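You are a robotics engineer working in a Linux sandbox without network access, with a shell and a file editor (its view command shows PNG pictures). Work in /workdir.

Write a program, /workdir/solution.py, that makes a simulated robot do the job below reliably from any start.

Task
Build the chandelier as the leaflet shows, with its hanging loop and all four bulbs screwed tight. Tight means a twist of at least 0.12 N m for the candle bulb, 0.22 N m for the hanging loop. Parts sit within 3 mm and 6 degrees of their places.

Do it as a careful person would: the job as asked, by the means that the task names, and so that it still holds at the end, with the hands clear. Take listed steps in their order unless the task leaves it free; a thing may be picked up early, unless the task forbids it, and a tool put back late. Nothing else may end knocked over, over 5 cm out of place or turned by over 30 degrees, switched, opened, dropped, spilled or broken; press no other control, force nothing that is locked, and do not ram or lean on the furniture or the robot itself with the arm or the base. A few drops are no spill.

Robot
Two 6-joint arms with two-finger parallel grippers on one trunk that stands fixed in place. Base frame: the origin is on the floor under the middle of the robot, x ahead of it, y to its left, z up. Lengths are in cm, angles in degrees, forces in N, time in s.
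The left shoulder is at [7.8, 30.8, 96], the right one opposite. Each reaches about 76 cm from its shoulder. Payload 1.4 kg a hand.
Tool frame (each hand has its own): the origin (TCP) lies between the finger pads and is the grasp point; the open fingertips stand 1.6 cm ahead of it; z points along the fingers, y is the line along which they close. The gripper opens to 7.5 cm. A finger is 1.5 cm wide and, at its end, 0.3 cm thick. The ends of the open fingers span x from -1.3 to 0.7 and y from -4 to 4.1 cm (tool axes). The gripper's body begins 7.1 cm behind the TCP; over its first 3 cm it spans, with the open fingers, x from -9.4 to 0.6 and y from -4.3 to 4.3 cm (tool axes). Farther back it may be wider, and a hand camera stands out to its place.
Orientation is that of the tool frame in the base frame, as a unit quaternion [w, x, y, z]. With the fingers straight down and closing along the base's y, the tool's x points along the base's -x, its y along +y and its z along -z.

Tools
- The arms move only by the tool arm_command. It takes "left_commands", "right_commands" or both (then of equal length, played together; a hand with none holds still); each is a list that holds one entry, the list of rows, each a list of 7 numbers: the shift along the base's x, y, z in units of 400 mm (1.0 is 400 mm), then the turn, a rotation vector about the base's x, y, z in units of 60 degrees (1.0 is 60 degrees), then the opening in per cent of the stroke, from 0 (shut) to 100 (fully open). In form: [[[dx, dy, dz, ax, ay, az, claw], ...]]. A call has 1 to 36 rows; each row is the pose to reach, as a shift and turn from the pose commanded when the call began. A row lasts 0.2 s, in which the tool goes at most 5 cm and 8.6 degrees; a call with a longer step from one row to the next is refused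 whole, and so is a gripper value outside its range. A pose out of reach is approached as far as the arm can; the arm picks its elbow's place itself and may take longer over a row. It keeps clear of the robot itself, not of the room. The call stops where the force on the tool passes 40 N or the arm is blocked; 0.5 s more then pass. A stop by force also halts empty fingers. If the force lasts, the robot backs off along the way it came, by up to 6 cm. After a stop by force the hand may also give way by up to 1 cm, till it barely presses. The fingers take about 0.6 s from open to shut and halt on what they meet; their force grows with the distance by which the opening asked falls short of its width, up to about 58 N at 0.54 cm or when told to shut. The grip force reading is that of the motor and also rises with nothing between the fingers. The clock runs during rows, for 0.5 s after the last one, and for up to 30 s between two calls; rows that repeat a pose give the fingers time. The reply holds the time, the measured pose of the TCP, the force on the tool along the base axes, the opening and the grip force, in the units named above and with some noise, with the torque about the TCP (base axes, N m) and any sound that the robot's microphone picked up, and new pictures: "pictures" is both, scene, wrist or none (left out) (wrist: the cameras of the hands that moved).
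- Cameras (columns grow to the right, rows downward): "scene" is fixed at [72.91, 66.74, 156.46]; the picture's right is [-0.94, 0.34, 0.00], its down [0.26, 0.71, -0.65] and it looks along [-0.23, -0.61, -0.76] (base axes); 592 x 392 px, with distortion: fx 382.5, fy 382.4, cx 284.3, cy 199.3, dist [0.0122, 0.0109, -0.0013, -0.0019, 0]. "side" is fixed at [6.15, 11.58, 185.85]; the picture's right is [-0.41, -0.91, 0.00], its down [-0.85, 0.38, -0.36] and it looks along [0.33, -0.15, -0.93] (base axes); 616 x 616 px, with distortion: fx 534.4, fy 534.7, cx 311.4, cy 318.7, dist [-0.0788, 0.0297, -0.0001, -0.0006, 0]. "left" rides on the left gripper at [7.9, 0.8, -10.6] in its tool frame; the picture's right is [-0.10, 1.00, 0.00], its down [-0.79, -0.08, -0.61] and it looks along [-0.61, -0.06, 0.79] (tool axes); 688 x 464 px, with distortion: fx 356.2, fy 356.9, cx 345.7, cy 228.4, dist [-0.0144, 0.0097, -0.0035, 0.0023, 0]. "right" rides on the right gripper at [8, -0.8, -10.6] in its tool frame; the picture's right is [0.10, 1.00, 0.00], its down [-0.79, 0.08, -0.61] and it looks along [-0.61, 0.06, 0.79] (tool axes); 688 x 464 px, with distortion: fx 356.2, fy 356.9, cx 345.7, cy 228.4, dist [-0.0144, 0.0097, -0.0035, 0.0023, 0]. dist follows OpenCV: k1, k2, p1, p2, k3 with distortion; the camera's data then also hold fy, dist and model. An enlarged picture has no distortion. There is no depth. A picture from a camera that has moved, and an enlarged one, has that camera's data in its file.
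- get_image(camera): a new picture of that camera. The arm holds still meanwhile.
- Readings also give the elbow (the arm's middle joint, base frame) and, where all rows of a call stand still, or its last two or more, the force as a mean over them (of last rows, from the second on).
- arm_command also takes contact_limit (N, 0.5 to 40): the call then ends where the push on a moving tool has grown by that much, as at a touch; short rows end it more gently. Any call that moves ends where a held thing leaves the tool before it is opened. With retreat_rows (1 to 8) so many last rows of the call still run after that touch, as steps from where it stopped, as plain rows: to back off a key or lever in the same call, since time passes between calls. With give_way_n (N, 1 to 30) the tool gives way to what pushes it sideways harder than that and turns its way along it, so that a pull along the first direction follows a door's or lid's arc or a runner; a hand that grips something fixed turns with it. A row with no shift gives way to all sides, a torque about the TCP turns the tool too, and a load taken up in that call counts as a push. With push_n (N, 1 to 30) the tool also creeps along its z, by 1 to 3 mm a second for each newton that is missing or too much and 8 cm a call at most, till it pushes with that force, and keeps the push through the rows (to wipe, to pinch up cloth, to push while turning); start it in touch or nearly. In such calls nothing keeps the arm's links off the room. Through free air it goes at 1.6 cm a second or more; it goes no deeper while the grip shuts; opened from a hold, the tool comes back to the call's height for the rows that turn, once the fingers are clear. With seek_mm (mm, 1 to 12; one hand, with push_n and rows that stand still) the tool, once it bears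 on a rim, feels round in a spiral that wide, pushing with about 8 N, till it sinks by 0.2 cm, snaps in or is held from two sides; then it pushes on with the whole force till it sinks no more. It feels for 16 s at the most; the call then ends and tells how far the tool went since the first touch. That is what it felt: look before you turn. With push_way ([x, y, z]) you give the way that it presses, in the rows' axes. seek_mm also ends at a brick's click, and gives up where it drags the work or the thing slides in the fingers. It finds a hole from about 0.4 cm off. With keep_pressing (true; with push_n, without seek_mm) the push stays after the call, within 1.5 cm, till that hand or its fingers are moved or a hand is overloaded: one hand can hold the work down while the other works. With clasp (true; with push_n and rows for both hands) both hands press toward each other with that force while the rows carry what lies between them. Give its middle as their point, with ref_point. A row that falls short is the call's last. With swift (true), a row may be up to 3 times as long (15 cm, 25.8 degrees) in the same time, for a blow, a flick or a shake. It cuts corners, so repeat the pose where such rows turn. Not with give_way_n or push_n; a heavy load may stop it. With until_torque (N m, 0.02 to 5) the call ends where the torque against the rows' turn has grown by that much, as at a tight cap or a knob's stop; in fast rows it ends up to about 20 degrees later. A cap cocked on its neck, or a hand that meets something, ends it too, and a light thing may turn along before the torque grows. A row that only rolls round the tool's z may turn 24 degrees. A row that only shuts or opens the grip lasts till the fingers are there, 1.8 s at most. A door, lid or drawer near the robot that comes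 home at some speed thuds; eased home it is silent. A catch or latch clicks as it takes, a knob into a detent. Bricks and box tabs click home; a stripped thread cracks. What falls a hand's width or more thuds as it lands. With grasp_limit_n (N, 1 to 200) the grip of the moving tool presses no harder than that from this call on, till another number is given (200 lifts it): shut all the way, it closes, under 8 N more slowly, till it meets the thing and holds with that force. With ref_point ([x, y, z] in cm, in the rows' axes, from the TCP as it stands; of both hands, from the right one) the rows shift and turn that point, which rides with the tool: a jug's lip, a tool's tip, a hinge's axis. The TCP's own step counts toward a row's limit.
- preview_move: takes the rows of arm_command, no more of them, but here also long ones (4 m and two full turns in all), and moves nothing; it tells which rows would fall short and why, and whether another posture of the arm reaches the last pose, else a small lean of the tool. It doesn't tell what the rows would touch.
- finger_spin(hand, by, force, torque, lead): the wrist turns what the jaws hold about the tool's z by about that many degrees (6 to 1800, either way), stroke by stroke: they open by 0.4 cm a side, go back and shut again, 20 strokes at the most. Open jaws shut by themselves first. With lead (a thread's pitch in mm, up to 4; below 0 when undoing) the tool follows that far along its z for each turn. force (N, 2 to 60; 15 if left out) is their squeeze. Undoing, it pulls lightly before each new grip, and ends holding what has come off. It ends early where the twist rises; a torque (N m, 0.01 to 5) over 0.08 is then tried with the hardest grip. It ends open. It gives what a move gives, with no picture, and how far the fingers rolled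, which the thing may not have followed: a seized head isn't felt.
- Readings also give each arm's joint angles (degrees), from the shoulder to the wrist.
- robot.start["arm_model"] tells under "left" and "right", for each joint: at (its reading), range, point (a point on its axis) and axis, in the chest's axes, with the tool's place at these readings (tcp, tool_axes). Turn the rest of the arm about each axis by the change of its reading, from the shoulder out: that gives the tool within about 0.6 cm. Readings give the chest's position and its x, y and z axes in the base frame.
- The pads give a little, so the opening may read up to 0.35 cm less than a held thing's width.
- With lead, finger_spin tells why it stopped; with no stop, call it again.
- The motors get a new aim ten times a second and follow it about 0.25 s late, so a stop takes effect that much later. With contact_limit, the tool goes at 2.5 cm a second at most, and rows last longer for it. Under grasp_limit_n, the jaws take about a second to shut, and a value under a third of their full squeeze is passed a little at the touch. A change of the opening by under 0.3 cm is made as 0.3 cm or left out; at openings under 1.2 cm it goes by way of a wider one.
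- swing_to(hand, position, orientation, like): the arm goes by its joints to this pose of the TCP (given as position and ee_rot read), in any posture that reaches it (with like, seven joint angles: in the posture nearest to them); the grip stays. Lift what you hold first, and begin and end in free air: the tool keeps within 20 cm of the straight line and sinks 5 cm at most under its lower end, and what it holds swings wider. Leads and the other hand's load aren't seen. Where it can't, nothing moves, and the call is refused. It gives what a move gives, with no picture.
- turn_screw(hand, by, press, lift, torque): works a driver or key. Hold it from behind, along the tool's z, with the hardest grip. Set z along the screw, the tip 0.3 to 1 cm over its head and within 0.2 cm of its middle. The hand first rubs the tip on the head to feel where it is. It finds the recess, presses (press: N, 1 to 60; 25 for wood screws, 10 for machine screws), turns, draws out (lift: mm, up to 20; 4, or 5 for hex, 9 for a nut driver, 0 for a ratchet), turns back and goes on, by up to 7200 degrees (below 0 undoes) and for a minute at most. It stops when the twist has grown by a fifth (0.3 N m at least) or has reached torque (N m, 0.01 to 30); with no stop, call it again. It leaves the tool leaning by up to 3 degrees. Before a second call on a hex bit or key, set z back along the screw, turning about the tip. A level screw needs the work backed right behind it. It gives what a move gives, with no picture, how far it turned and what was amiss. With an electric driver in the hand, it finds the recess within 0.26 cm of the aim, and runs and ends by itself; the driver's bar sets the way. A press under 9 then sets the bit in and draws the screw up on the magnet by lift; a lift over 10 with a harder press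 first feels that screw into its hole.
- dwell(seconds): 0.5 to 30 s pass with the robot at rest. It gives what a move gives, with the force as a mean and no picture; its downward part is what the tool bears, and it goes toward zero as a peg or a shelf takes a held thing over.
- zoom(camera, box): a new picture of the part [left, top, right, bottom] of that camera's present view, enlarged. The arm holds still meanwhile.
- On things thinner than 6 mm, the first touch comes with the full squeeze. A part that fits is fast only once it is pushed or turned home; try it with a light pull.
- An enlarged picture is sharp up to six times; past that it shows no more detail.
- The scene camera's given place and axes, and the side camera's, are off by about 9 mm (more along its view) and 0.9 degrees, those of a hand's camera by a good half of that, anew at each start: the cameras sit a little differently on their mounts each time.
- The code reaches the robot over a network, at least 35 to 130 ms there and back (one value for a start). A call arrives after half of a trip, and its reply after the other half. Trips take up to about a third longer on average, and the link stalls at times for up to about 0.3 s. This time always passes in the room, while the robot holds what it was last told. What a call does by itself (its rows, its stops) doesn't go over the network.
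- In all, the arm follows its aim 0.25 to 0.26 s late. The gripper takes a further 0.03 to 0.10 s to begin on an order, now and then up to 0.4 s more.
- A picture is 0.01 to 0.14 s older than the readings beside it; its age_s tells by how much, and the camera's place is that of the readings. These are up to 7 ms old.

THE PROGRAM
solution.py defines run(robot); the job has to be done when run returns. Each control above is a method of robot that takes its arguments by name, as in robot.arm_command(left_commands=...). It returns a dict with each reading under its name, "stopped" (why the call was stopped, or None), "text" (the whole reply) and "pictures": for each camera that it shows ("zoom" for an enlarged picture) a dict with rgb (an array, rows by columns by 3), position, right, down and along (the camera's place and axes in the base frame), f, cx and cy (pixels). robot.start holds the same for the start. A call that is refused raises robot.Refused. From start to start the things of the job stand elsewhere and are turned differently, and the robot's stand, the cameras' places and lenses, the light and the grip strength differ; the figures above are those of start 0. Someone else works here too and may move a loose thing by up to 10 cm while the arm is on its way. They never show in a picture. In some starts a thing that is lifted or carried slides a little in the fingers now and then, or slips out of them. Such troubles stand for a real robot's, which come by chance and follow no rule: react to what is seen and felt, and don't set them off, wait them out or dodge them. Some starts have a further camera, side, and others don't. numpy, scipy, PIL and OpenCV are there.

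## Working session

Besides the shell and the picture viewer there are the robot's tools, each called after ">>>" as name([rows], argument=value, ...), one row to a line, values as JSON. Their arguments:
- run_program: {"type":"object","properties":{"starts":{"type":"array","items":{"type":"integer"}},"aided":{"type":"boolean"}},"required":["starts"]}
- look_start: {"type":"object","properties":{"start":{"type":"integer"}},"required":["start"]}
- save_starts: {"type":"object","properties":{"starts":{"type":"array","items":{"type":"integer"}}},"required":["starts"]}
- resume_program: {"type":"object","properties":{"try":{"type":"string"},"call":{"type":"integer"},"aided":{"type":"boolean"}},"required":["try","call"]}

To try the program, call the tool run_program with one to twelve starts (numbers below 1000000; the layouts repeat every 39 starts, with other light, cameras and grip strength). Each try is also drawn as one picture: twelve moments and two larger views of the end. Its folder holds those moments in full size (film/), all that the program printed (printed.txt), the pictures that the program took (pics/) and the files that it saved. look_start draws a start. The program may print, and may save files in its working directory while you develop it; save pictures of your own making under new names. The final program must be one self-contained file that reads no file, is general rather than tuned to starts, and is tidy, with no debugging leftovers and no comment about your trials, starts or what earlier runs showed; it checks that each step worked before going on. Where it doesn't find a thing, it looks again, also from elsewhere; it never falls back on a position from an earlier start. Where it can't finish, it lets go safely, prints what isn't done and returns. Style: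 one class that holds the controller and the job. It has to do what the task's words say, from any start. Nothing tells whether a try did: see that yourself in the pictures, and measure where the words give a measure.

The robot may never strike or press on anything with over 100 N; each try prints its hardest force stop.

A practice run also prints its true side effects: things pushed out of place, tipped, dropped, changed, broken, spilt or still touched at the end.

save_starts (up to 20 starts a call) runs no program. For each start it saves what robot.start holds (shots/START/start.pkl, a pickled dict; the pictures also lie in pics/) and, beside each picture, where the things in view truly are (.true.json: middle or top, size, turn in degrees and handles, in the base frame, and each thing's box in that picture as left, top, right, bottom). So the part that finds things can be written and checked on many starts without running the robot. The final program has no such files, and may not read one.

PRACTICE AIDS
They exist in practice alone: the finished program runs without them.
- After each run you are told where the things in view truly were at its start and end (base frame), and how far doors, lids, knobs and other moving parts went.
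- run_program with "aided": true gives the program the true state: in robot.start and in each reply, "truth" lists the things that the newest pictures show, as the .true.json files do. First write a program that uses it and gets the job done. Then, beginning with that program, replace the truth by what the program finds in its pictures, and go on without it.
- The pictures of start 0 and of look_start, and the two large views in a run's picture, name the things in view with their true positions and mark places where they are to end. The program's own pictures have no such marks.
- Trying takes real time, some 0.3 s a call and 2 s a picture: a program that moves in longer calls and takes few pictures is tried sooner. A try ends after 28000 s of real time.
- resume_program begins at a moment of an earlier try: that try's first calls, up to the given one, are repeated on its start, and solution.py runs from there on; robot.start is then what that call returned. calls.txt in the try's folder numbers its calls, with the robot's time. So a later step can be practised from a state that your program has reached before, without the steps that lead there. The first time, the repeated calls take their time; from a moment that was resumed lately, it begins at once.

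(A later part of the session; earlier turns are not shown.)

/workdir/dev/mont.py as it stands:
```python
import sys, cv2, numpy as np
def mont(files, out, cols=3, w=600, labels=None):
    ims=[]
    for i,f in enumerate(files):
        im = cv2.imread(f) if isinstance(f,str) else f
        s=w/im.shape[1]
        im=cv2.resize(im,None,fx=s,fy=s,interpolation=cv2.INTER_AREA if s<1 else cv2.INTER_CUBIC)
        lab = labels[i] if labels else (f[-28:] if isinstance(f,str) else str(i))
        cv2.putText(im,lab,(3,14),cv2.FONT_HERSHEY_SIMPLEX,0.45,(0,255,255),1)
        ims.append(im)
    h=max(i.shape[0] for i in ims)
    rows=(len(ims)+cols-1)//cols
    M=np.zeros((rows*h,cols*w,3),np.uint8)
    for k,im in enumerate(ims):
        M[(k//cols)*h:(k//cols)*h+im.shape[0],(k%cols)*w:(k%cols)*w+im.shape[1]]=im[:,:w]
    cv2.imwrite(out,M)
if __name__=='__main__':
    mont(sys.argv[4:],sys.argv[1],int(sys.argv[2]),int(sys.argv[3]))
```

```bash
cd /workdir; grep -h " X " runs/033_start*/log.txt | head -5; for s in 104 182 187 221 26 65 70; do echo == $s; grep " X " runs/033_start$s/log.txt | cut -c1-190; done
```

```text
 157  361.1 X 4 in tip [ 0.    0.   -0.65] lean 0.3 [-2. -0.  3.] [-0.15  0.04 -0.04]
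 158  361.1 X in lean seen [ 0.35 -0.17] assumed [0.17 0.32] True
 160  363.9 X 4 leant tip [ 0.48  0.06 -0.4 ] lean 5.4 [-1. -0. -2.] [0.22 0.04 0.01]
 161  363.9 X leant lean seen [0.09 1.65] assumed [0.03 5.36] True
 166  368.8 X 4 released 0.8111109268165961
== 104
 157  361.1 X 4 in tip [ 0.    0.   -0.65] lean 0.3 [-2. -0.  3.] [-0.15  0.04 -0.04]
 158  361.1 X in lean seen [ 0.35 -0.17] assumed [0.17 0.32] True
 160  363.9 X 4 leant tip [ 0.48  0.06 -0.4 ] lean 5.4 [-1. -0. -2.] [0.22 0.04 0.01]
 161  363.9 X leant lean seen [0.09 1.65] assumed [0.03 5.36] True
 166  368.8 X 4 released 0.8111109268165961
 183  402.8 X 0 in tip [ 0.    0.   -0.19] lean 0.4 [6. 3. 1.] [-0.13  0.05  0.  ]
 184  402.8 X in lean seen [-0.05 -0.76] assumed [-0.34  0.35] True
 186  405.6 X 0 pull plain tip [0.23 0.09 0.07] lean 0.3 [ 2.  1. -4.] [ 0.1  -0.04  0.02]
 187  407.6 X 0 down tip [ 0.31  0.11 -0.28] lean 0.6 [-7. -3.  2.] [-0.08 -0.02 -0.03]
 187  407.6 X stop twist30
 187  407.6 X 0 twist30 tip [ 0.31  0.11 -0.28] lean 0.6 [-7. -3.  2.] [-0.08 -0.02 -0.03]
 188  409.9 X 0 pull turned tip [0.19 0.01 0.03] lean 0.5 [-0.  0. -3.] [ 0.13 -0.03  0.04]
 189  411.9 X 0 down tip [ 0.09  0.   -0.26] lean 1.0 [-4. -2.  3.] [-0.14 -0.03  0.  ]
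 193  416.0 X 0 released -0.13704193166752532
 213  454.4 X 3 in tip [ 0.    0.   -0.63] lean 0.5 [-1. -0.  4.] [-0.07  0.01 -0.05]
 214  454.4 X in lean seen [-0.25 -1.07] assumed [-0.29  0.47] True
 216  458.7 X 3 push tip [-0.26  0.26 -0.63] lean 0.1 [0. 4. 0.] [-0.01  0.07 -0.07]
 217  458.7 X push lean seen [-0.26 -0.61] assumed [-0.43  0.1 ] True
 219  463.4 X 3 push2 tip [-0.89  0.37 -0.52] lean 0.2 [ 3.  8. -1.] [ 0.05  0.04 -0.11]
 220  463.4 X push2 lean seen [-0.11 -1.72] assumed [-0.33  0.19] True
 222  467.3 X 3 back tip [ 0.05  0.18 -0.61] lean 0.5 [-2. -3.  2.] [-0.01  0.    0.02]
 223  467.3 X back lean seen [ 0.01 -0.5 ] assumed [-0.01  0.49] True
 227  473.0 X 3 released None
== 182
 150  340.7 X 0 in tip [ 0.    0.   -0.63] lean 0.4 [-2.  1.  2.] [-0.18 -0.02 -0.08]
 151  340.7 X in lean seen [-0.1  -0.73] assumed [-0.24  0.42] True
 153  343.4 X 0 pull plain tip [ 0.24  0.03 -0.11] lean 0.3 [ 0. -0. -4.] [ 0.01 -0.01 -0.03]
 154  345.9 X 0 down tip [ 0.18  0.12 -0.65] lean 0.5 [ 3. -1.  4.] [-0.15  0.02  0.06]
 154  345.9 X stop twist30
 154  345.9 X 0 twist30 tip [ 0.18  0.12 -0.65] lean 0.5 [ 3. -1.  4.] [-0.15  0.02  0.06]
 155  348.1 X 0 pull turned tip [ 0.17 -0.1   0.09] lean 0.7 [ 0.  0. -2.] [-0.07 -0.02  0.03]
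 156  351.2 X 0 down tip [ 0.19 -0.01 -0.63] lean 0.3 [1. 0. 3.] [-0.15  0.01 -0.01]
 160  355.3 X 0 released 0.5041640059373833
 178  395.2 X 2 in tip [ 0.    0.   -0.28] lean -1.6 [2. 1. 1.] [0.17 0.   0.01]
 179  395.2 X in lean seen [ 4.22 -0.33] assumed [ 0.13 -1.63] True
 181  399.4 X 2 push tip [ 0.21 -0.06 -0.26] lean -2.1 [-4. -4.  2.] [-0.01 -0.04  0.04]
 182  399.4 X push lean seen [-0.28  1.44] assumed [ 0.28 -2.17] True
 184  402.8 X 2 push2 tip [ 0.77 -0.07 -0.24] lean -1.8 [-2. -5.  2.] [-0.04 -0.04  0.07]
 185  402.8 X push2 lean seen [-0.23  2.06] assumed [ 0.55 -1.71] True
 187  407.8 X 2 back tip [-0.02 -0.09 -0.26] lean -1.4 [-3. -0. -1.] [ 0.11  0.04 -0.06]
 188  407.8 X back lean seen [-0.67  0.95] assumed [-0.31 -1.54] True
 192  412.5 X 2 released 1.051012986243677
 229  483.4 X 5 in tip [ 0.    0.   -0.68] lean -1.1 [ 0.  0. -4.] [0.19 0.   0.06]
 230  483.4 X in lean seen [-0.79  0.14] assumed [-0.05 -1.07] True
 232  486.9 X 5 leant tip [-0.23 -0.5  -0.58] lean 8.1 [ 1. -2. -1.] [ 0.21  0.05 -0.02]
 233  486.9 X leant lean seen [0.59 2.55] assumed [-0.23  8.14] True
 238  491.9 X 5 released None
== 187
 189  426.4 X 5 in tip [ 0.    0.   -0.38] lean 0.5 [-4.  1.  2.] [-0.09 -0.05  0.  ]
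 190  426.4 X in lean seen [ 0.07 -1.15] assumed [-0.33  0.44] True
 192  429.8 X 5 leant tip [ 0.47 -0.08  0.05] lean 8.6 [ 2. -2.  0.] [0.23 0.17 0.04]
 193  429.8 X leant lean seen [-0.7   2.04] assumed [-2.12  8.37] True
 198  434.9 X 5 released 1.0702344542391984
 215  467.4 X 1 in tip [ 0.    0.   -0.53] lean 0.2 [-4. -1.  3.] [-0.2  -0.01 -0.03]
 216  467.4 X in lean seen [ 0.31 -0.34] assumed [-0.07  0.17] True
 218  469.4 X 1 twist12 tip [ 0.45  0.21 -0.44] lean -0.3 [ 4. -0.  1.] [0.02 0.02 0.  ]
 219  471.6 X 1 pull turned tip [ 0.24  0.1  -0.05] lean -0.4 [ 2.  0. -4.] [ 0.15 -0.05  0.03]
 220  473.8 X 1 down tip [ 0.18  0.04 -0.51] lean 0.1 [-2.  0.  4.] [-0.2   0.02 -0.07]
 220  473.8 X stop twist25
 220  473.8 X 1 twist25 tip [ 0.18  0.04 -0.51] lean 0.1 [-2.  0.  4.] [-0.2   0.02 -0.07]
 221  476.1 X 1 pull turned tip [ 0.21  0.03 -0.08] lean 0.1 [ 0. -0. -4.] [ 0.09 -0.01  0.04]
 222  478.3 X 1 down tip [ 0.24  0.06 -0.51] lean 0.0 [-0.  0.  2.] [-0.13  0.04 -0.04]
 226  482.6 X 1 released 0.9706947368005956
 244  517.6 X 4 in tip [ 0.   0.  -0.7] lean 0.2 [-2. -1.  5.] [-0.21  0.07 -0.12]
 245  517.6 X in lean seen [-0.39 -1.03] assumed [-0.18  0.21] True
 247  521.3 X 4 leant tip [ 0.45  0.31 -0.61] lean 5.6 [ 0.  0. -3.] [0.15 0.02 0.02]
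 248  521.3 X leant lean seen [ -3.97 -34.24] assumed [-0.29  5.56] True
 253  528.0 X 4 released None
== 221
 152  336.0 X 4 in tip [ 0.    0.   -0.59] lean 0.6 [ 1. -1.  5.] [-0.29  0.12 -0.06]
 153  336.0 X in lean seen [ 0.33 -1.06] assumed [0.08 0.6 ] True
 155  338.9 X 4 leant tip [ 0.82  0.16 -0.31] lean 5.3 [ 0. -0. -2.] [ 0.27  0.04 -0.01]
 156  338.9 X leant lean seen [0.05 2.13] assumed [-0.22  5.3 ] True
 161  343.3 X 4 released 0.7828976165488513
 179  384.5 X 0 in tip [ 0.    0.   -0.34] lean 0.5 [6. 2. 0.] [ 0.05 -0.02 -0.01]
 180  384.5 X in lean seen [-0.09  0.42] assumed [-0.17  0.51] True
 182  387.1 X 0 pull plain tip [ 0.   -0.05  0.45] lean 0.5 [ 2.  1. -3.] [ 0.07  0.01 -0.02]
 183  390.1 X 0 down tip [ 0.11  0.04 -0.42] lean 0.7 [4. 1. 3.] [-0.18  0.   -0.02]
 183  390.1 X stop twist30
 183  390.1 X 0 twist30 tip [ 0.11  0.04 -0.42] lean 0.7 [4. 1. 3.] [-0.18  0.   -0.02]
 184  392.3 X 0 pull turned tip [ 0.1  -0.1  -0.28] lean 0.6 [-3. -1. -2.] [0.13 0.   0.02]
 185  394.1 X 0 down tip [-0.01  0.01 -0.34] lean 0.7 [ 3.  0. -1.] [0.09 0.   0.03]
 189  397.6 X 0 released None
 211  438.0 X 3 in tip [ 0.    0.   -0.63] lean 0.2 [0. 0. 3.] [-0.14 -0.12 -0.06]
 212  438.0 X in lean seen [-0.08 -1.1 ] assumed [-0.43  0.2 ] True
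 214  442.1 X 3 push tip [-0.39  0.45 -0.63] lean 0.2 [ 2.  5. -1.] [ 0.03  0.06 -0.02]
 215  442.1 X push lean seen [-0.53  0.18] assumed [-0.65  0.19] True
 217  446.4 X 3 push2 tip [-0.96  0.42 -0.52] lean -0.3 [ 1.  6. -2.] [ 0.09  0.07 -0.05]
 218  446.4 X push2 lean seen [-0.03 -2.13] assumed [-0.49 -0.34] True
 220  451.1 X 3 back tip [-0.04  0.21 -0.63] lean 0.2 [-2. -3.  2.] [ 0.   -0.08  0.1 ]
 221  451.1 X back lean seen [ 0.06 -0.63] assumed [-0.19  0.17] True
 225  456.4 X 3 released 0.8375588187231102
== 26
 145  338.9 X 2 in tip [ 0.   0.  -0.6] lean -0.0 [1. 0. 3.] [-0.15  0.03 -0.05]
 146  338.9 X in lean seen [0.38 0.11] assumed [0.28 0.  ] True
 148  342.1 X 2 push tip [ 0.81  0.01 -0.55] lean -0.4 [ 3. -3.  3.] [-0.19  0.05  0.04]
 149  342.1 X push lean seen [0.82 0.5 ] assumed [ 0.71 -0.4 ] True
 151  345.4 X 2 push2 tip [ 1.06 -0.09 -0.45] lean -0.1 [ 2. -4.  0.] [0.03 0.06 0.06]
 152  345.4 X push2 lean seen [0.86 1.32] assumed [ 0.73 -0.08] True
 154  348.9 X 2 back tip [ 0.47 -0.12 -0.55] lean -0.4 [-4.  1.  1.] [ 0.    0.04 -0.05]
 155  348.9 X back lean seen [0.49 0.28] assumed [ 0.34 -0.4 ] True
 159  354.6 X 2 released 0.9250658216643899
 180  400.2 X 4 in tip [ 0.    0.   -0.49] lean -1.4 [8. 3. 2.] [-0.12 -0.1  -0.04]
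 181  400.2 X in lean seen [0.6  0.25] assumed [ 0.43 -1.3 ] True
 182  400.2 X stop leant
 182  400.2 X 4 leant tip [-0.26 -0.12 -0.49] lean -1.4 [8. 3. 2.] [-0.12 -0.1  -0.04]
 183  400.2 X leant lean seen [0.57 0.17] assumed [ 0.43 -1.3 ] True
 187  403.4 X 4 released 1.1227816723613557
 208  444.2 X 1 in tip [ 0.    0.   -0.62] lean 0.2 [1. 0. 4.] [-0.15  0.04  0.03]
 209  444.2 X in lean seen [-0.23 -1.16] assumed [0.14 0.19] True
 211  447.6 X 1 twist12 tip [ 0.32  0.25 -0.6 ] lean -0.3 [2. 0. 0.] [-0.06  0.05  0.11]
 212  449.8 X 1 pull turned tip [ 0.07  0.12 -0.47] lean 0.3 [ 0.  0. -5.] [ 0.14 -0.04  0.02]
 213  451.4 X 1 down tip [ 0.09  0.17 -0.61] lean -0.1 [ 0. -0.  2.] [-0.06  0.03  0.01]
 214  453.5 X 1 twist25 tip [ 0.18  0.24 -0.57] lean -0.7 [ 2.  1. -1.] [ 0.1  -0.07  0.1 ]
 215  455.7 X 1 pull turned tip [ 0.13  0.25 -0.39] lean -0.4 [ 1.  1. -5.] [ 0.13 -0.02  0.03]
 216  457.5 X 1 down tip [ 0.17  0.25 -0.61] lean -0.4 [ 0. -1.  4.] [-0.09  0.07 -0.01]
 220  461.7 X 1 released None
== 65
 156  346.0 X 0 in tip [ 0.    0.   -0.53] lean 0.3 [-5.  0.  4.] [-0.2   0.04 -0.03]
 157  346.0 X in lean seen [ 0.17 -0.93] assumed [0.2  0.31] True
 159  348.6 X 0 pull plain tip [ 0.17  0.05 -0.05] lean 0.2 [ 2.  0. -3.] [ 0.07 -0.01  0.04]
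 160  351.0 X 0 down tip [ 0.25  0.28 -0.52] lean 0.5 [ 2. -1.  4.] [-0.13  0.02  0.07]
 160  351.0 X stop twist30
 160  351.0 X 0 twist30 tip [ 0.25  0.28 -0.52] lean 0.5 [ 2. -1.  4.] [-0.13  0.02  0.07]
 161  353.2 X 0 pull turned tip [ 0.18  0.19 -0.38] lean 0.7 [-1. -0. -5.] [ 0.08 -0.13  0.02]
 162  355.0 X 0 down tip [-0.    0.14 -0.51] lean 0.8 [0. 0. 4.] [-0.13  0.   -0.03]
 166  359.0 X 0 released 0.26904116469670214
 182  392.9 X 2 in tip [ 0.    0.   -0.26] lean 1.4 [3. 2. 0.] [-0.12  0.01 -0.01]
 183  392.9 X in lean seen [-0.64 -0.09] assumed [-0.84  1.23] True
 185  396.0 X 2 push tip [ 0.96  0.32 -0.28] lean 1.4 [-2. -4.  3.] [-0.13 -0.03  0.05]
 186  396.0 X push lean seen [-1.01  1.02] assumed [-0.98  1.16] True
 188  399.1 X 2 push2 tip [ 1.03  0.25 -0.27] lean 1.6 [-4. -6.  3.] [-0.06 -0.09  0.09]
 189  399.1 X push2 lean seen [-1.11  1.47] assumed [-1.01  1.36] True
 191  402.6 X 2 back tip [ 0.57  0.2  -0.26] lean 1.4 [ 3.  4. -1.] [ 0.14 -0.04 -0.03]
 192  402.6 X back lean seen [-1.22  1.02] assumed [-1.16  1.1 ] True
 196  407.3 X 2 released None
 218  448.1 X 5 in tip [ 0.    0.   -0.64] lean 0.2 [2. 2. 3.] [-0.21 -0.01  0.11]
 219  448.1 X in lean seen [-0.18  0.11] assumed [-0.16  0.2 ] True
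 221  452.1 X 5 leant tip [ 0.14  0.17 -0.5 ] lean 9.7 [ 1. -2. -1.] [0.19 0.03 0.02]
 222  452.1 X leant lean seen [0.49 2.29] assumed [-0.43  9.68] True
 227  457.0 X 5 released None
== 70
 137  286.5 X 5 in tip [ 0.   0.  -0.5] lean 0.1 [-5.  0.  2.] [-0.16  0.   -0.04]
 138  286.5 X in lean seen [0.07 0.47] assumed [0.16 0.15] True
 140  289.9 X 5 leant tip [ 0.28 -0.07 -0.05] lean 8.5 [ 1. -2.  1.] [0.16 0.16 0.04]
 141  289.9 X leant lean seen [-0.42  2.26] assumed [-1.07  8.42] True
 146  294.3 X 5 released 1.0727290959835187
 162  324.1 X 1 in tip [ 0.    0.   -0.47] lean -0.7 [5. 1. 3.] [-0.25  0.    0.  ]
 163  324.1 X in lean seen [ 0.34 -0.5 ] assumed [ 0.52 -0.51] True
 165  326.0 X 1 twist12 tip [ 0.37  0.13 -0.38] lean -0.8 [ 8. -0.  1.] [-0.17  0.03  0.07]
 166  328.2 X 1 pull turned tip [ 0.17  0.05 -0.05] lean -0.8 [-1.  0. -5.] [ 0.16 -0.07  0.05]
 167  330.1 X 1 down tip [ 0.13  0.04 -0.47] lean -0.3 [-0. -1.  3.] [-0.17  0.   -0.07]
 167  330.1 X stop twist25
 167  330.1 X 1 twist25 tip [ 0.13  0.04 -0.47] lean -0.3 [-0. -1.  3.] [-0.17  0.   -0.07]
 168  332.3 X 1 pull turned tip [ 0.11  0.02 -0.12] lean -0.2 [-2. -1. -4.] [ 0.15 -0.06  0.03]
 169  334.3 X 1 down tip [ 0.06  0.02 -0.45] lean 0.1 [-4. -1.  3.] [-0.1  -0.05 -0.03]
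 173  338.2 X 1 released 1.0466222759579864
 191  372.4 X 4 in tip [ 0.    0.   -0.63] lean 0.2 [1. 1. 3.] [-0.17  0.06 -0.06]
 192  372.4 X in lean seen [-0.13 -0.9 ] assumed [-0.17  0.18] True
 194  375.9 X 4 leant tip [ 0.23  0.26 -0.56] lean 5.6 [-0. -1. -2.] [0.08 0.06 0.04]
 195  375.9 X leant lean seen [-0.23  1.24] assumed [-0.39  5.61] True
 200  381.8 X 4 released None
```

```bash
cd /workdir; python dev/mont.py /tmp/m.png 4 330 runs/033_start104/x0228_out.jpg runs/033_start182/x0239_out.jpg runs/033_start187/x0254_out.jpg runs/033_start221/x0190_out.jpg runs/033_start26/x0221_out.jpg runs/033_start65/x0197_out.jpg runs/033_start65/x0228_out.jpg runs/033_start70/x0201_out.jpg; ls runs/033_start104/x* runs/033_start70/x*
```

```text
runs/033_start104/x0159_in.jpg
runs/033_start104/x0162_leant.jpg
runs/033_start104/x0167_out.jpg
runs/033_start104/x0185_in.jpg
runs/033_start104/x0194_out.jpg
runs/033_start104/x0215_in.jpg
runs/033_start104/x0218_push.jpg
runs/033_start104/x0221_push2.jpg
runs/033_start104/x0228_out.jpg
runs/033_start70/x0139_in.jpg
runs/033_start70/x0142_leant.jpg
runs/033_start70/x0147_out.jpg
runs/033_start70/x0164_in.jpg
runs/033_start70/x0174_out.jpg
runs/033_start70/x0193_in.jpg
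runs/033_start70/x0196_leant.jpg
runs/033_start70/x0201_out.jpg
```

View /tmp/m.png

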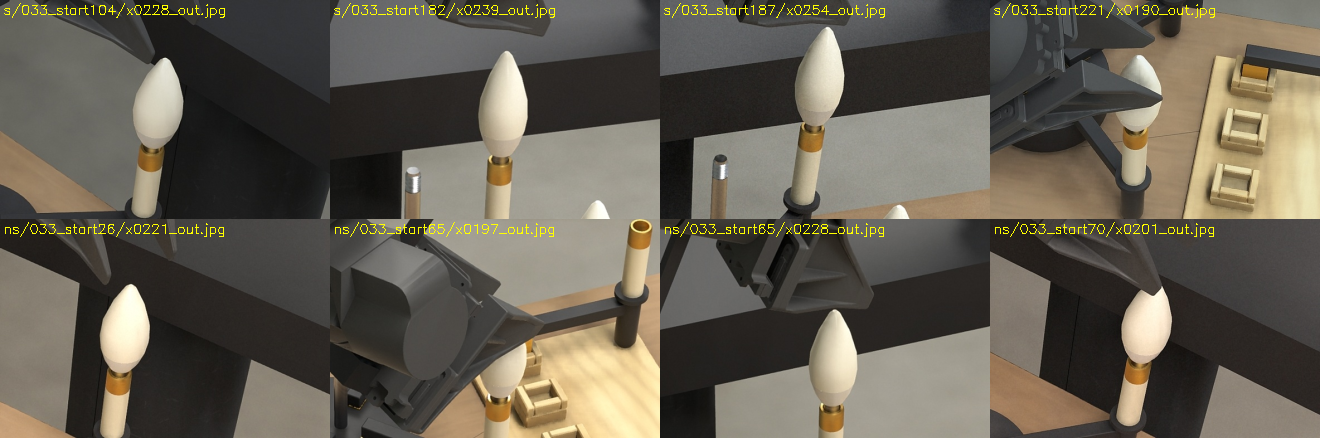

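```bash
cd /workdir/dev; python sk.py 032 | cut -c1-200 | head -80; grep -n "fallen\|Setback" ../runs/032_start*/printed.txt | cut -c1-160
```

```text
032_start32 569 l45 rim 0,60,5 | -8,15,(30) 9,40,(61) OK r0.56 0.63
032_start32 643 r45 rim 16,-44,11 | -3,-7,(20) -9,4,(40) 3,-2,(63) OK r0.47 0.65
032_start32 717 r45 rim 13,-44,7 | 2,-8,(12) 0,16,(33) !stopped in row 2 (right  3,53,(63) OK r0.12 r0.44 0.65
032_start32 803 l45 rim 19,47,-3 | -7,13,(19) -13,-6,(37) -14,-42,(45) -2,-35,(-38) -23,-50,(46) OK !None heard: thud r0.11 r0.10 r0.02 r0.09 seat.
032_start32 847 l45 rim 14,49,5 | -1,15,(25) 7,22,(59) OK r0.58 0.77
032_start33 575 r60 rim 19,-43,-13 | -34,22,(20) -24,9,(39) 6,-9,(49) 30,-18,(-43) -2,-5,(53) OK r0.66 0.77
032_start33 655 r45 rim 2,-43,5 | 1,-3,(33) 20,-18,(63) OK r0.47 0.74
032_start33 726 r75 rim 19,-56,3 | -12,-3,(20) -13,1,(33) 0,-2,(62) OK r0.47 0.80
032_start33 812 r60 rim 19,-60,-14 | 0,-16,(-1) -8,-3,(38) 19,-9,(57) OK r0.75 0.78
032_start34 556 r45 rim 32,-29,18 | 5,-6,(35) 19,-13,(55) OK r0.47 0.80
032_start34 633 r52 rim 18,-44,19 | -1,-3,(27) !stopped in row 2 (right  9,8,(65) OK r0.50 0.79
032_start34 708 r82 OK was.
032_start34 729 r82 rim 18,-55,-14 | 1,-16,(10) -17,14,(42) 5,33,(60) OK r0.60 0.78
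032_start34 815 r60 rim 19,-37,-12 | -8,-11,(35) 16,-7,(63) OK r0.70 0.82
032_start35 632 l45 rim 15,54,-2 | -11,6,(31) -3,12,(60) OK r0.51 0.84
032_start35 704 r45 rim 28,-46,5 | -7,7,(25) 7,-1,(60) OK r0.52 0.99
032_start35 775 r60 rim -25,-34,-17 | -3,-6,(26) 12,-29,(56) OK r0.56 0.74
032_start35 874 r82 rim 24,-49,-30 | -6,-13,(17) 1,-11,(14) -1,-3,(16) -22,20,(15) -1,33,(32) 20,13,(-78) -2,34,(44) FAIL
032_start35 889 r82 rim -2,-49,0 | -20,-11,(3) -18,26,(39) !None the right forearm l 37,131,(-479) 55,105,(-559) !None the right forearm l 40,58,(-317) FAIL
032_start35 899 r82 !None the right forearm l rim 25,-48,-13 | -11,16,(22) !None the right forearm l 31,103,(-399) 42,87,(-492) !None the right forearm l 43,9,(-118) !None the right forearm l FAIL
032_start35 911 r82 rim 19,-40,-10 | -5,-4,(0) -40,14,(42) !None the right forearm l -2,61,(-225) 38,47,(-315) !None the right wrist lea 65,33,(-232) FAIL
032_start35 921 r82 !None the right wrist lea !None the right wrist lea rim 58,-31,118 | !None the right wrist lea 31,-40,(4) 10,-9,(10) -4,30,(13) -13,46,(18) !None the right forearm l 2,110,(-222) !
032_start35 953 r82 rim 33,-54,3 | -7,-13,(-7) -18,17,(46) 3,25,(57) OK !None heard: thud r0.02 r0.23 r0.22 r0.05 seat.
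032_start35 988 l75 rim -3,61,-7 | -16,-16,(37) -3,-15,(56) OK r0.62 0.77
032_start36 579 r45 rim 16,-24,4 | 3,-5,(35) 18,-15,(57) OK r0.49 0.70
032_start36 655 r75 rim -13,-41,-10 | -16,-10,(18) 2,-16,(40) 4,-15,(62) OK r0.72 0.87
032_start36 729 r75 rim -18,-41,-6 | -4,-3,(24) 22,-22,(66) OK r0.64 0.61
032_start36 823 r52 rim 15,-46,20 | -28,13,(11) -10,15,(35) 12,-1,(47) 21,-16,(-13) -10,10,(54) OK r0.45 0.82
032_start37 599 l45 rim 18,44,-8 | 5,11,(33) 20,13,(59) OK r0.50 1.03
032_start37 671 l45 rim 4,55,13 | 2,2,(17) -1,-16,(35) 6,-7,(61) OK r0.47 1.00
032_start37 745 r45 rim 29,-40,1 | -8,-3,(17) -13,4,(31) 5,-10,(62) OK r0.44 0.76
032_start37 817 r60 rim -25,-53,-18 | -5,-11,(38) 17,-21,(56) OK r0.62 0.86
032_start38 547 r45 rim 21,-41,0 | 7,-9,(0) 2,19,(26) 18,7,(66) OK r0.46 0.54
032_start38 620 r68 rim 11,-48,25 | 0,-8,(2) -4,27,(11) -8,41,(37) 13,46,(37) 21,5,(-18) 10,66,(54) OK !None heard: thud r0.04 r0.03 r0.04 r0.03 seat.
032_start38 654 r68 rim 10,-51,13 | 2,4,(3) 3,17,(26) 15,32,(51) 12,15,(-15) 11,11,(64) OK r0.61 0.81
032_start38 740 r60 rim -47,-20,-3 | -4,-4,(39) !stopped in row 3 (right  41,13,(43) 45,17,(-40) 33,24,(45) OK r0.62 0.92
032_start38 830 r60 rim 25,-53,-14 | 17,-3,(25) 30,10,(45) 13,14,(-49) 13,1,(56) OK r0.75 0.88
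032_start61 565 r75 rim 10,-47,9 | -4,-14,(8) -3,4,(32) -3,17,(55) OK r0.54 0.71
032_start62 605 r45 rim 27,-37,10 | 3,-2,(18) -12,7,(32) 6,-5,(62) OK r0.50 0.74
032_start62 679 r45 rim 10,-57,10 | -7,-13,(1) 0,25,(29) !stopped in row 5 (right  !stopped in row 3 (right  OK one.
032_start62 705 r45 rim 12,-46,9 | -2,11,(38) 3,56,(60) OK r0.47 0.68
032_start62 797 r60 rim -71,-8,-6 | 16,-5,(40) 12,26,(42) -3,31,(-44) 31,7,(45) OK r0.42 0.96
032_start62 885 r75 rim -20,-40,-31 | -7,-36,(11) -7,-21,(13) -14,1,(12) 18,31,(13) 25,43,(25) 7,12,(-86) 34,53,(25) FAIL
032_start62 898 r75 rim 34,68,1 | 28,38,(0) 14,17,(4) -10,-20,(34) -11,-10,(61) OK r0.59 0.90
032_start67 542 l45 rim -2,56,4 | -11,-11,(1) 1,-13,(23) 11,2,(63) OK r0.54 0.77
032_start67 616 r45 rim 44,-27,27 | -14,0,(9) 2,10,(33) -16,33,(45) -17,23,(-9) -24,34,(45) FAIL
032_start67 629 r45 rim -40,62,21 | 2,28,(1) 24,-25,(45) 17,-29,(50) -7,-4,(-9) 19,-30,(48) OK r0.50 1.33
032_start67 711 r75 rim 17,-53,-4 | -6,-15,(29) 22,-39,(61) OK r0.68 0.74
032_start67 789 r68 rim -4,-50,-11 | 1,-3,(23) 16,-9,(65) OK r0.73 0.69
032_start70 525 r52 rim 33,-53,-3 | -8,-6,(24) 11,-15,(56) OK r0.50 0.79
032_start70 595 r60 rim 26,-52,2 | -21,6,(31) 0,-4,(56) OK r0.48 0.96
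032_start70 671 r82 rim -17,-52,-18 | -15,5,(17) 1,-2,(35) 20,0,(49) 19,2,(-48) 14,-3,(52) OK r0.58 0.67
032_start70 746 r82 rim -11,-40,-5 | -10,-17,(20) -2,0,(37) 33,23,(34) 35,23,(-51) -5,14,(42) FAIL
032_start70 759 r82 rim -14,-32,4 | 5,-7,(2) -8,4,(38) 15,20,(50) 23,16,(-26) 15,20,(50) OK r0.59 0.72
../runs/032_start32/printed.txt:1:Setback: the candle bulb has fallen off its seat.
../runs/032_start33/printed.txt:1:Setback: the left arm was stopped: stopped in row 5 (left hand): the held thing left the tool; the commanded pose is now the m
../runs/032_start34/printed.txt:1:Setback: the seat of the candle bulb is not where it was.
../runs/032_start35/printed.txt:1:Setback: the candle bulb does not go onto its seat.
../runs/032_start35/printed.txt:2:Setback: the candle bulb has fallen off its seat.
../runs/032_start36/printed.txt:1:Setback: the hanging loop has moved.
../runs/032_start36/printed.txt:2:Setback: the candle cup is not where it was.
../runs/032_start38/printed.txt:1:Setback: the candle bulb has fallen off its seat.
../runs/032_start61/printed.txt:1:Setback: no hand can move the candle bulb.
../runs/032_start61/printed.txt:2:Setback: no hand can move the candle bulb.
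../runs/032_start61/printed.txt:3:Setback: the fingers do not get down beside the candle bulb.
../runs/032_start61/printed.txt:4:Setback: the fingers do not get down beside the candle bulb.
../runs/032_start61/printed.txt:5:Setback: the candle bulb is not where it was.
../runs/032_start62/printed.txt:1:Setback: the right arm was stopped: stopped in row 3 (right hand): the force on the tool passed its limit at 40 N (the reading
../runs/032_start65/printed.txt:1:Setback: there is no better place for the hanging loop.
../runs/032_start65/printed.txt:2:Setback: there is no better place for the hanging loop.
../runs/032_start65/printed.txt:3:Setback: there is no better place for the hanging loop.
../runs/032_start65/printed.txt:4:Setback: there is no better place for the hanging loop.
../runs/032_start65/printed.txt:5:Setback: there is no better place for the hanging loop.
../runs/032_start70/printed.txt:1:Setback: the right arm was stopped: stopped in row 7 (right hand): the held thing left the tool; the commanded pose is now the
```

```bash
cd /workdir/dev; cat tail.py; cat lg.sh fl.sh
```

```text
# ---- development tail
import pickle,time,os,traceback,functools,sys
np.set_printoptions(precision=2,suppress=True,linewidth=200)
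KINDS={k:v for k,v in list(globals().items()) if isinstance(v,Record) and hasattr(v,'rests')}
class Pk(pickle.Pickler):
    def persistent_id(s,o):
        if isinstance(o,Record):
            for k,v in KINDS.items():
                if o is v: return ('k',k)
                if o is v.shape: return ('s',k)
class Un(pickle.Unpickler):
    def persistent_load(s,p): return KINDS[p[1]] if p[0]=='k' else KINDS[p[1]].shape
def patch(b):
    for a in b.arms.values(): vars(a).setdefault('mounts',[])
    if b.cleared is None and any(p.part for p in b.steps[0]): b.cleared=b.hub.frame
    for old,new in zip(sum(b.steps,[]),sum(leaflet_steps(),[])): old.thread=new.thread;vars(old).setdefault('seen',old.done)
def dump_state(b,f):
    for a in b.arms.values(): a.lens.rgb=None;a.lens.maps={}
    Pk(open(f,'wb')).dump({k:v for k,v in vars(b).items() if k not in('robot','logf','state','last_view','prev_views')}|{'state':{k:v for k,v in b.state.items() if k not in('pictures','arm_model','truth')}})
def overlay(view,things):
    im=view.rgb[:,:,::-1].copy();block_view(view,things)
    for t in things:
        d=outline(view,t.shape,t.frame,t)
        for p in d.pixels: cv2.circle(im,tuple(np.round(p*16).astype(int)),13,(0,255,0),-1,cv2.LINE_AA,4)
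    return im
def short(x):
    if isinstance(x,Record):
        if hasattr(x,'rests'): return x.name
        if hasattr(x,'rating'): return f'{x.kind.name.split()[-1]}@{middle_of(x)}'
        if hasattr(x,'mouth'): return f'seat:{x.kind.name.split()[-1]}{round(heading((x.base or x).frame[:3,0]))}'
        if hasattr(x,'rgb'): return 'view'
        return '{'+' '.join(f'{k}={short(v)}' for k,v in vars(x).items() if k not in('lane',))+'}'
    if isinstance(x,np.ndarray) and x.shape==(4,4): return f'<{x[:3,3]} tilt {np.degrees(np.arccos(min(1,abs(x[2,2])))):.0f} yaw {heading(x[:3,0]):.0f}>'
    if isinstance(x,(float,np.floating)): return f'{x:.2f}'
    if isinstance(x,(list,tuple)): return '['+', '.join(short(y) for y in x[:4])+(']' if len(x)<5 else '...]')
    return str(x).replace('\n',' ')[:80]
class Dev(Builder):
    n=0;depth=0;last_view=None
    quiet=0;record=False
    def log(s,*a):
        if s.quiet: return
        s.logf.write(f'{s.n:4d} {s.state["t"]:6.1f} '+' '*s.depth+' '.join(str(x) for x in a)+'\n');s.logf.flush()
    def call(s,control,**k):
        r=super().call(control,**k);s.n+=1
        if s.record:
            with open('replies.pkl','ab') as f: pickle.dump((s.n,control,{**{a:b for a,b in r.items() if a!='truth'},'pictures':{c:{**p,'rgb':cv2.imencode('.png',p['rgb'],[cv2.IMWRITE_PNG_COMPRESSION,1])[1]} for c,p in (r.get('pictures') or {}).items()}}),f)
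        more=[l for l in r['text'].split('\n') if l.strip() and 'stops so far' not in l and not l.strip().startswith(('left','right','chest','t:','pictures'))] if control not in('zoom','get_image') else []
        if more or r.get('stopped'): s.log('!',r.get('stopped'),*more)
        return r
    def look(s,*a,**k):
        v=super().look(*a,**k);v.n=s.n;s.last_view=v;s.prev_views=(getattr(s,'prev_views',[])+[v])[-2:];return v
    def follow(s,hand,path,force=None,*a,**k):
        try: return super().follow(hand,path,force,*a,**k)
        finally:
            arm=s.arms[hand];e=gap(s.read(hand),links(hand,np.array(path)[-1])[3])
            s.log('.',hand[0],len(path),s.tool(hand)[:3,3],'miss',e,'' if force is None else f'F{np.reshape(force,(-1,3))[-1]}',np.array(s.state[hand+'_force']).round(0),f'op {s.state[hand+"_opening"]}',*(['tip',carry(arm.item.frame,arm.item.kind.tip)-getattr(s,'mouth',np.zeros(3))] if arm.item else []))
    def tip_from(s,hand,frame):
        r=super().tip_from(hand,frame);s.log('tip',r);return r
    def tipped(s,hand,frame,lean,shift):
        s.mouth=carry(frame,s.arms[hand].item.kind.tip);return super().tipped(hand,frame,lean,shift)
def wrap_(name,save=False,pic=False,args=True):
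    inner=getattr(Dev,name)
    def f(s,*a,**k):
        if save: dump_state(s,f'state_{s.n:04d}_{name}.pkl')
        t0=time.process_time()
        if not name.startswith(('choose','in_the','grip','twist','sight','height','aim')): s.log(name,*[short(x) for x in a if args])
        s.depth+=1;s.quiet+=name=='choose_site';held={h:x.held for h,x in s.arms.items()};r='EXC'
        try:
            r=inner(s,*a,**k);return r
        except Setback as e: r='SETBACK '+str(e);raise
        finally:
            s.depth-=1;s.quiet-=name=='choose_site';dt=time.process_time()-t0;extra=[]
            if name=='sight_held': extra=[gap(s.arms[a[0]].held,held[a[0]])];inner_=[Record(**{**vars(v),'frame':v.mount}) for v in a[1] if isinstance(v,Record)];[block_view(v,[]) for v in inner_];s.log('fit sight_held','%.2f share %.2f'%rating_of(inner_,s.arms[a[0]].item.shape,s.arms[a[0]].held),*extra)
            if name=='sight_loose': extra=[short(a[1]),round(a[1].rating,2)]
            if r is not None or extra: s.log('->',name,short(r),*extra,f'cpu {dt:.1f}' if dt>0.5 else '')
            if pic and s.last_view is not None: cv2.imwrite(f'v{s.last_view.n:04d}_{name}.jpg',np.hstack([cv2.resize(overlay(v,s.things),(688,464)) for v in (s.prev_views if name=='aim_at' else [s.last_view])]))
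    setattr(Dev,name,f)
_best_fit=best_fit;CUR=[None]
def best_fit(views,shape,frames,*a,**k):
    r=_best_fit(views,shape,frames,*a,**k)
    if CUR[0] and sys._getframe(1).f_code.co_name not in('polish','discover','fits'): CUR[0].log('fit',sys._getframe(1).f_code.co_name,f'{r[1]:.2f} share {r[2]:.2f}',gap(r[0],frames[0]))
    return r
for _n in('survey','mount','make_room','screw'):
    if hasattr(Dev,_n): wrap_(_n,save=True,args=_n!='mount')
for _n in('choose','choose_spot','choose_strokes','choose_slide','choose_site','choose_lookout','find_seats','in_the_way','take','insert','set_down','slide_hub','feel_in','feel_socket','rake','choose_rake','comb','find_chandelier','twist','grip','sight_held','finish','inspect','rock','lower'):
    if hasattr(Dev,_n): wrap_(_n,args=_n in('comb',))
for _n in('sight_loose','aim_at','height_of'): wrap_(_n,pic=True,args=False)
def run(robot):
    if robot.start['t']>1: robot.start['pictures']=pickle.load(open('/workdir/shots/0/start.pkl','rb'))['pictures']
    Dev.record=True;b=Dev(robot);b.logf=open('log.txt','w');CUR[0]=b
    if os.path.exists('/workdir/dev/resume.txt') and robot.start['t']>1:
        st=min((Un(open(f,'rb')).load() for f in open('/workdir/dev/resume.txt').read().split()),key=lambda st:abs(st['state']['t']-robot.start['t']));st.pop('state');vars(b).update(st);b.depth=0;patch(b)
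    import builtins;globals()['print']=lambda *a:(b.log('PRINT',*a),builtins.print(*a))
    try: b.build()
    except BaseException: b.log(traceback.format_exc());traceback.print_exc(limit=-2)
    dump_state(b,'state_end.pkl');print('calls',b.n,'cpu',round(time.process_time()),'MB',__import__('resource').getrusage(0).ru_maxrss//1024,'seated',sum(bool(p.part) for st in b.steps for p in st))
_persist=Dev.recover
def _rec(s):
    if s.setbacks>4: raise RuntimeError('dev abort')
    _persist(s)
Dev.recover=_rec
#!/bin/bash
# lg.sh run from to [all]
awk -v a=$2 -v b=$3 '$1>=a && $1<=b' /workdir/runs/$1/log.txt | grep -v -e ' comb \[hub, arm\]' -e '-> comb True' -e '-> sight_held' -e ' mount $' -e '-> mount False' | if [ -z "$4" ]; then grep -v '^ *[0-9]* *[0-9.]* *\. '; else cat; fi | sed -E 's/ +/ /g; s/\[ /[/g; s/ \]/]/g; s/([ [-])0\./\1./g' | cut -c1-${W:-190}
#!/bin/bash
# fl.sh run from to : only motion lines
awk -v a=$2 -v b=$3 '$1>=a && $1<=b' /workdir/runs/$1/log.txt | grep -e ' \. [lr] ' -e ' ! ' -e 'grip' | sed -E 's/ +/ /g; s/\[ /[/g; s/ \]/]/g; s/([ [-])0\./\1./g; s/^ ?([0-9]+) [0-9.]+ \./\1/' | cut -c1-${W:-190}
```

```bash
cd /workdir/dev; W=200 ./lg.sh 032_start32 795 824 all; echo ======; W=200 ./lg.sh 032_start38 612 640 all
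```

```text
 795 1594.5 fit sight_base .53 share .69 [-.04 -.04 . -.06 .04 .04]
 795 1594.5 fit height_of .46 share .89 [.04 -.02 -.16 .15 .53 .]
 795 1594.5 -> height_of -.16 
 795 1594.5 -> inspect -.16 
 795 1594.5 mount
 795 1594.5 -> choose {cost=3.81 item=bulb@[55.72 -10.28 75.64] seat=seat:bulb90 hand=left grasp=<[-.61 .16 5.04] tilt 45 yaw -15> opening=4.44 drop=0.86 yaw=-225.00} 
 795 1594.5 take
 796 1600.2 . r 21 [18.27 -41.69 104.85] miss [.08 .23 .13 .13 -.08 -.27] [-1. -1. 2.] op 4.9
 797 1607.0 . l 31 [55.73 -9.92 80.88] miss [.08 -.19 .16 .23 -.38 .11] [3. -1. 2.] op 4.48
 798 1607.0 -> sight_loose True bulb@[55.71 -9.96 75.63] .66 
 799 1609.0 . l 5 [55.41 -9.39 77.25] miss [-.23 .02 -.47 .6 .88 -.19] [-9. 5. 3.] op 4.48
 800 1610.5 . l 5 [55.49 -9.38 76.08] miss [-.19 -.03 -.14 .11 .57 .18] [8. -4. 2.] op 4.48
 801 1611.7 -> grip 3.19 
 802 1613.5 . l 6 [55.73 -9.57 80.96] miss [.34 -.06 .41 -.31 -.47 .08] [-3. 1. -2.] op 3.19 tip [11.46 -9.88 -5.57]
 802 1613.5 insert
 803 1620.7 . l 30 [26.76 14.38 93.23] miss [.01 .02 . -.01 -.07 .13] [4. -1. -1.] op 3.19 tip [-16.95 18.49 1.89]
 803 1620.7 feel_socket
 803 1620.7 -> choose_lookout <[28.18 19.05 91.26] tilt 20 yaw -107> cpu .8
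 804 1623.9 . l 9 [28.1 18.98 91.24] miss [-.08 -.08 -.02 -.39 .37 -.14] [. . -1.] op 3.19 tip [-15.08 25.04 .13]
 806 1623.9 fit sight_held .52 share 1.56 [-.21 -.07 .02 .27 -.83 .5]
 806 1623.9 fit sight_base .81 share 1.80 [.04 .13 .11 .28 -.52 -.61]
 806 1623.9 -> aim_at <[26.57 13.89 84.92] tilt 0 yaw 132> cpu .8
 807 1627.3 . l 9 [26.66 14.33 93.26] miss [-.06 .06 . .24 .13 -.12] [-1. 1. .] op 3.19 tip [-16.99 18.57 1.75]
 808 1629.3 . l 7 [26.66 14.27 92.16] miss [-.02 -.05 .14 -.24 .02 .19] [2. 1. -.] op 3.19 tip [.15 .5 .64]
 809 1631.5 . l 8 [26.69 14.23 91.49] miss [.01 -.09 .42 -.22 -.09 .14] F[-. -. -1.2] [-. 1. 6.] op 3.19 tip [.19 .47 -.03]
 809 1631.5 tip [.19 .47 -.03]
 810 1633.5 . l 7 [26.45 13.91 91.3] miss [-.12 -.08 .11 -.28 .21 -.46] F[-.23 -.77 -1.2] [1. 1. 2.] op 3.19 tip [-.07 .13 -.22]
 810 1633.5 tip [-.07 .13 -.22]
 811 1634.8 . l 4 [26.41 13.69 91.13] miss [-.1 -.06 -.06 -.08 .3 .03] F[-.23 -.77 -1.2] [. 1. 2.] op 3.19 tip [-.13 -.06 -.4]
 811 1634.8 tip [-.13 -.06 -.4]
 812 1637.4 . l 10 [26.48 13.99 91.01] miss [-.09 -.3 .34 -1.63 .19 .07] F[. . -1.2] [-1. -2. 2.] op 3.19 tip [-.14 -.42 -.48]
 812 1637.4 tip [-.14 -.42 -.48]
 812 1637.4 rock
 812 1637.4 tip [-.02 -.35 .35]
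 813 1642.0 . l 20 [26.58 14.08 91.] miss [-.07 -.31 .33 -1.33 .4 -.04] F[-. -. -1.5] [2. -. .] op 3.19 tip [-.1 -.43 .34]
 813 1642.0 tip [-.23 -.5 -.49]
 813 1642.0 -> feel_socket <[26.34 13.39 84.92] tilt 0 yaw 132> cpu 1.7
 813 1642.0 lower
 813 1642.0 tip [. . .01]
 813 1642.0 tip [. . .01]
 813 1642.0 tip [. . .01]
 813 1642.0 -> lower True 
 814 1643.2 . l 1 [26.5 13.94 91.05] miss [-.08 -.14 .05 -.25 -.24 -.24] F[-. -. -.5] [-. -1. -2.] op 3.19 tip [-.08 -.5 .39]
 815 1644.2 ! None heard: thud
 815 1644.2 -> grip 4.60 
 816 1646.4 . l 8 [26.54 13.97 98.45] miss [.03 .01 -.06 .06 -.29 .24] [-3. -2. -3.] op 4.6
 816 1646.4 finish
 816 1646.4 inspect
 817 1646.4 fit sight_base .79 share .27 [-.06 .07 .06 . . -.59]
 817 1646.4 fit sight_base .79 share .27 [-.07 .07 .06 .01 . -.59]
 817 1646.4 fit height_of .11 share 1.00 [.02 . .39 -.46 .2 -.04]
 818 1651.0 . l 18 [25.85 13.25 100.35] miss [-.06 -.03 -.04 .26 .17 -.11] [3. -1. 1.] op 4.6
 819 1651.0 fit sight_base .63 share .66 [.16 .06 .05 -.19 .19 .52]
 819 1651.0 fit height_of .10 share .96 [. .01 .09 -.39 .14 -.02]
 819 1651.0 find_seats
 819 1651.0 find_chandelier
 820 1654.0 . l 10 [29.34 10.72 100.48] miss [-.07 -.05 -.04 .03 .11 .02] [-2. 2. -3.] op 4.6
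 821 1654.0 fit sight_base .42 share .88 [-.15 -.12 -.02 -.05 .03 44.63]
 821 1654.0 fit sight_base .47 share .88 [-.13 .02 .02 -.06 .03 -1.2]
 821 1654.0 fit sight_base .04 share .27 [-.57 .05 -.01 .01 -.03 .47]
 821 1654.0 fit sight_base .08 share .25 [.03 .08 -. .02 -.02 .5]
 821 1654.0 fit sight_base .59 share .87 [.09 .01 -.06 -.14 .02 -1.76]
 821 1654.0 fit sight_base .48 share .40 [.36 .29 .1 .06 -.02 .49]
 821 1654.0 fit sight_base -.02 share .36 [-.02 .09 -.03 -.02 -. -.]
 822 1664.8 . l 6 [24.16 15.05 103.49] miss [.06 -.15 -.01 .01 -. -.48] [3. -2. 2.] op 4.6
 823 1664.8 fit sight_base .72 share .61 [.1 .09 -.01 -.07 .25 .06]
 823 1664.8 fit height_of .02 share .96 [.01 -. .12 -.17 .03 -.05]
 824 1667.9 . l 10 [26.48 13.11 99.24] miss [.02 .12 -.01 .27 -.14 .16] [-1. 2. .] op 4.6
======
 612 1225.5 . r 6 [24.33 -10.93 95.24] miss [.16 -.03 -.09 .19 .17 .] [1. -. -2.] op 4.93
 612 1225.5 -> screw True cpu .7
 612 1225.5 inspect
 613 1225.5 fit sight_base .63 share .71 [-. .12 -. .11 -.15 -1.11]
 613 1225.5 fit height_of .41 share .99 [. -.01 -.05 .17 -.02 .]
 613 1225.5 -> height_of -.05 
 613 1225.5 -> inspect -.05 
 613 1225.5 mount
 613 1225.5 -> choose {cost=5.31 item=bulb@[33.35 -15.55 75.63] seat=seat:bulb-90 hand=right grasp=<[-.8 .22 4.74] tilt 68 yaw -15> opening=5.74 drop=0.86 yaw=-210.00} 
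 613 1225.5 take
 614 1229.8 . r 14 [33.03 -15.83 81.03] miss [-.13 .04 .11 .2 .66 .34] [. -. 1.] op 5.71
 615 1229.8 -> sight_loose True bulb@[33.35 -15.41 75.73] .58 
 616 1231.7 . r 5 [32.89 -15.76 77.88] miss [-.19 -.19 -.14 -.29 .56 -.14] [-. -1. 2.] op 5.71
 617 1233.3 . r 5 [33.08 -15.7 76.5] miss [-.03 -.05 -.02 -.16 .18 -.2] [-2. -2. 4.] op 5.71
 618 1234.7 -> grip 3.20 
 619 1236.5 . r 6 [33.16 -15.65 81.] miss [.13 .06 .05 -.02 .06 .] [-. -2. -2.] op 3.2 tip [13.77 -4.89 -5.93]
 619 1236.5 insert
 620 1242.0 . r 20 [41.95 -10.79 92.8] miss [.07 .13 -.13 -.6 .15 -.06] [-5. 2. 2.] op 3.2 tip [17.84 .8 1.7]
 620 1242.0 feel_socket
 620 1242.0 -> choose_lookout <[41.89 -10.92 92.94] tilt 68 yaw 91> 
 621 1243.6 . r 3 [42.01 -10.86 92.89] miss [.12 .08 -.05 -.28 -.13 -.08] [-2. 1. .] op 3.2 tip [17.8 .94 1.8]
 623 1243.6 fit sight_held .63 share 1.34 [.04 .05 .02 -.15 3.33 -.67]
 623 1243.6 fit sight_base .62 share 1.12 [.12 -.33 . -.07 -.2 .01]
 623 1243.6 -> aim_at <[41.94 -10.42 84.86] tilt 0 yaw -43> 
 624 1245.5 . r 3 [41.67 -10.96 92.78] miss [-.21 -.04 -.17 .06 .62 .11] [-1. 1. 1.] op 3.2 tip [17.46 .88 1.72]
 625 1247.5 . r 7 [41.98 -11. 91.78] miss [.01 .03 .26 .49 -.27 -.18] [1. -2. -1.] op 3.2 tip [-.04 -.36 .75]
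 626 1249.9 . r 9 [42.01 -10.96 91.28] miss [.06 .07 .71 .63 -.54 -.14] F[-. -. -1.2] [-. -1. 5.] op 3.2 tip [.11 -.48 .25]
 626 1249.9 tip [.11 -.48 .25]
 627 1251.9 . r 7 [41.93 -10.58 91.26] miss [-.01 .1 .28 .84 -.15 .03] F[-.03 .8 -1.2] [2. -1. 2.] op 3.2 tip [. -.08 .23]
 627 1251.9 tip [. -.08 .23]
 628 1253.7 . r 6 [41.9 -10.24 91.17] miss [-.05 .19 .19 .95 -.04 -.03] F[-.03 .8 -1.2] [1. -2. 3.] op 3.2 tip [-.04 .27 .14]
 628 1253.7 tip [-.04 .27 .14]
 629 1255.3 . r 5 [41.88 -10.02 90.91] miss [-.06 .16 -.07 .04 .15 .05] F[-.03 .8 -1.2] [-1. -. 1.] op 3.2 tip [-.08 .41 -.12]
 629 1255.3 tip [-.08 .41 -.12]
 630 1257.9 . r 10 [41.97 -10.5 90.86] miss [.07 .15 .42 .87 -.7 .07] F[. . -1.2] [. 1. 2.] op 3.2 tip [.13 .46 -.12]
 630 1257.9 tip [.13 .46 -.12]
 630 1257.9 rock
 630 1257.9 tip [.21 .05 .43]
 631 1262.5 . r 20 [42.03 -10.55 90.7] miss [.08 .19 .26 .76 -1.25 .13] F[-. -. -1.5] [2. 1. 3.] op 3.2 tip [.18 .25 .26]
 631 1262.5 tip [.1 .66 -.29]
 631 1262.5 -> feel_socket <[42.03 -9.76 84.86] tilt 0 yaw -43> cpu 1.0
 631 1262.5 lower
 631 1262.5 tip [. . .21]
 631 1262.5 tip [. . .21]
 631 1262.5 tip [. . .21]
 631 1262.5 -> lower True 
 632 1263.7 . r 1 [41.96 -10.53 90.71] miss [-.07 .02 .02 .48 -.42 .2] F[-. -. -.5] [. -. 1.] op 3.2 tip [.21 .18 .29]
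 633 1264.7 -> grip 4.49 
 634 1266.7 ! None heard: thud
 634 1266.7 . r 7 [42.09 -10.53 98.19] miss [.11 .02 .03 .07 -.33 .14] [. . -2.] op 4.49
 634 1266.7 finish
 634 1266.7 inspect
 635 1266.7 fit sight_base .49 share .34 [.16 -.13 .01 .03 -.03 -.52]
 635 1266.7 fit sight_base .41 share .35 [.06 -.11 .02 .02 -.03 .4]
 635 1266.7 fit height_of .04 share 1.00 [.01 -.01 -.14 .13 .4 -.03]
 636 1273.0 . r 26 [40.16 -12.78 100.78] miss [.07 .04 .12 .05 .12 -.07] [4. 2. 1.] op 4.49
 637 1273.0 fit sight_base .61 share .56 [-.17 .48 -.02 .04 -.1 .97]
 637 1273.0 fit height_of .03 share .93 [. -. .02 .01 . -.]
 637 1273.0 find_seats
 637 1273.0 find_chandelier
 638 1275.8 . r 8 [27.53 -10.36 101.43] miss [-.11 -.11 .03 -.13 .47 .3] [4. 1. .] op 4.49
 639 1275.8 fit sight_base .55 share .79 [.01 .14 .05 .11 -.15 44.83]
 639 1275.8 fit sight_base .65 share .10 [.13 .07 -. .02 . .4]
 639 1275.8 fit sight_base .64 share .10 [.12 .07 -. .01 . .32]
 639 1275.8 fit sight_base .63 share .83 [-.03 .02 .01 .12 -.16 -.43]
 639 1275.8 fit sight_base .55 share .49 [-.24 .21 .08 .13 -.06 .09]
 639 1275.8 fit sight_base .45 share .90 [-.02 -.05 .03 .23 -. .89]
 640 1286.2 . r 13 [40.1 -9.5 100.26] miss [.16 . .17 -.08 -.1 .24] [-8. -4. -5.] op 4.49
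```

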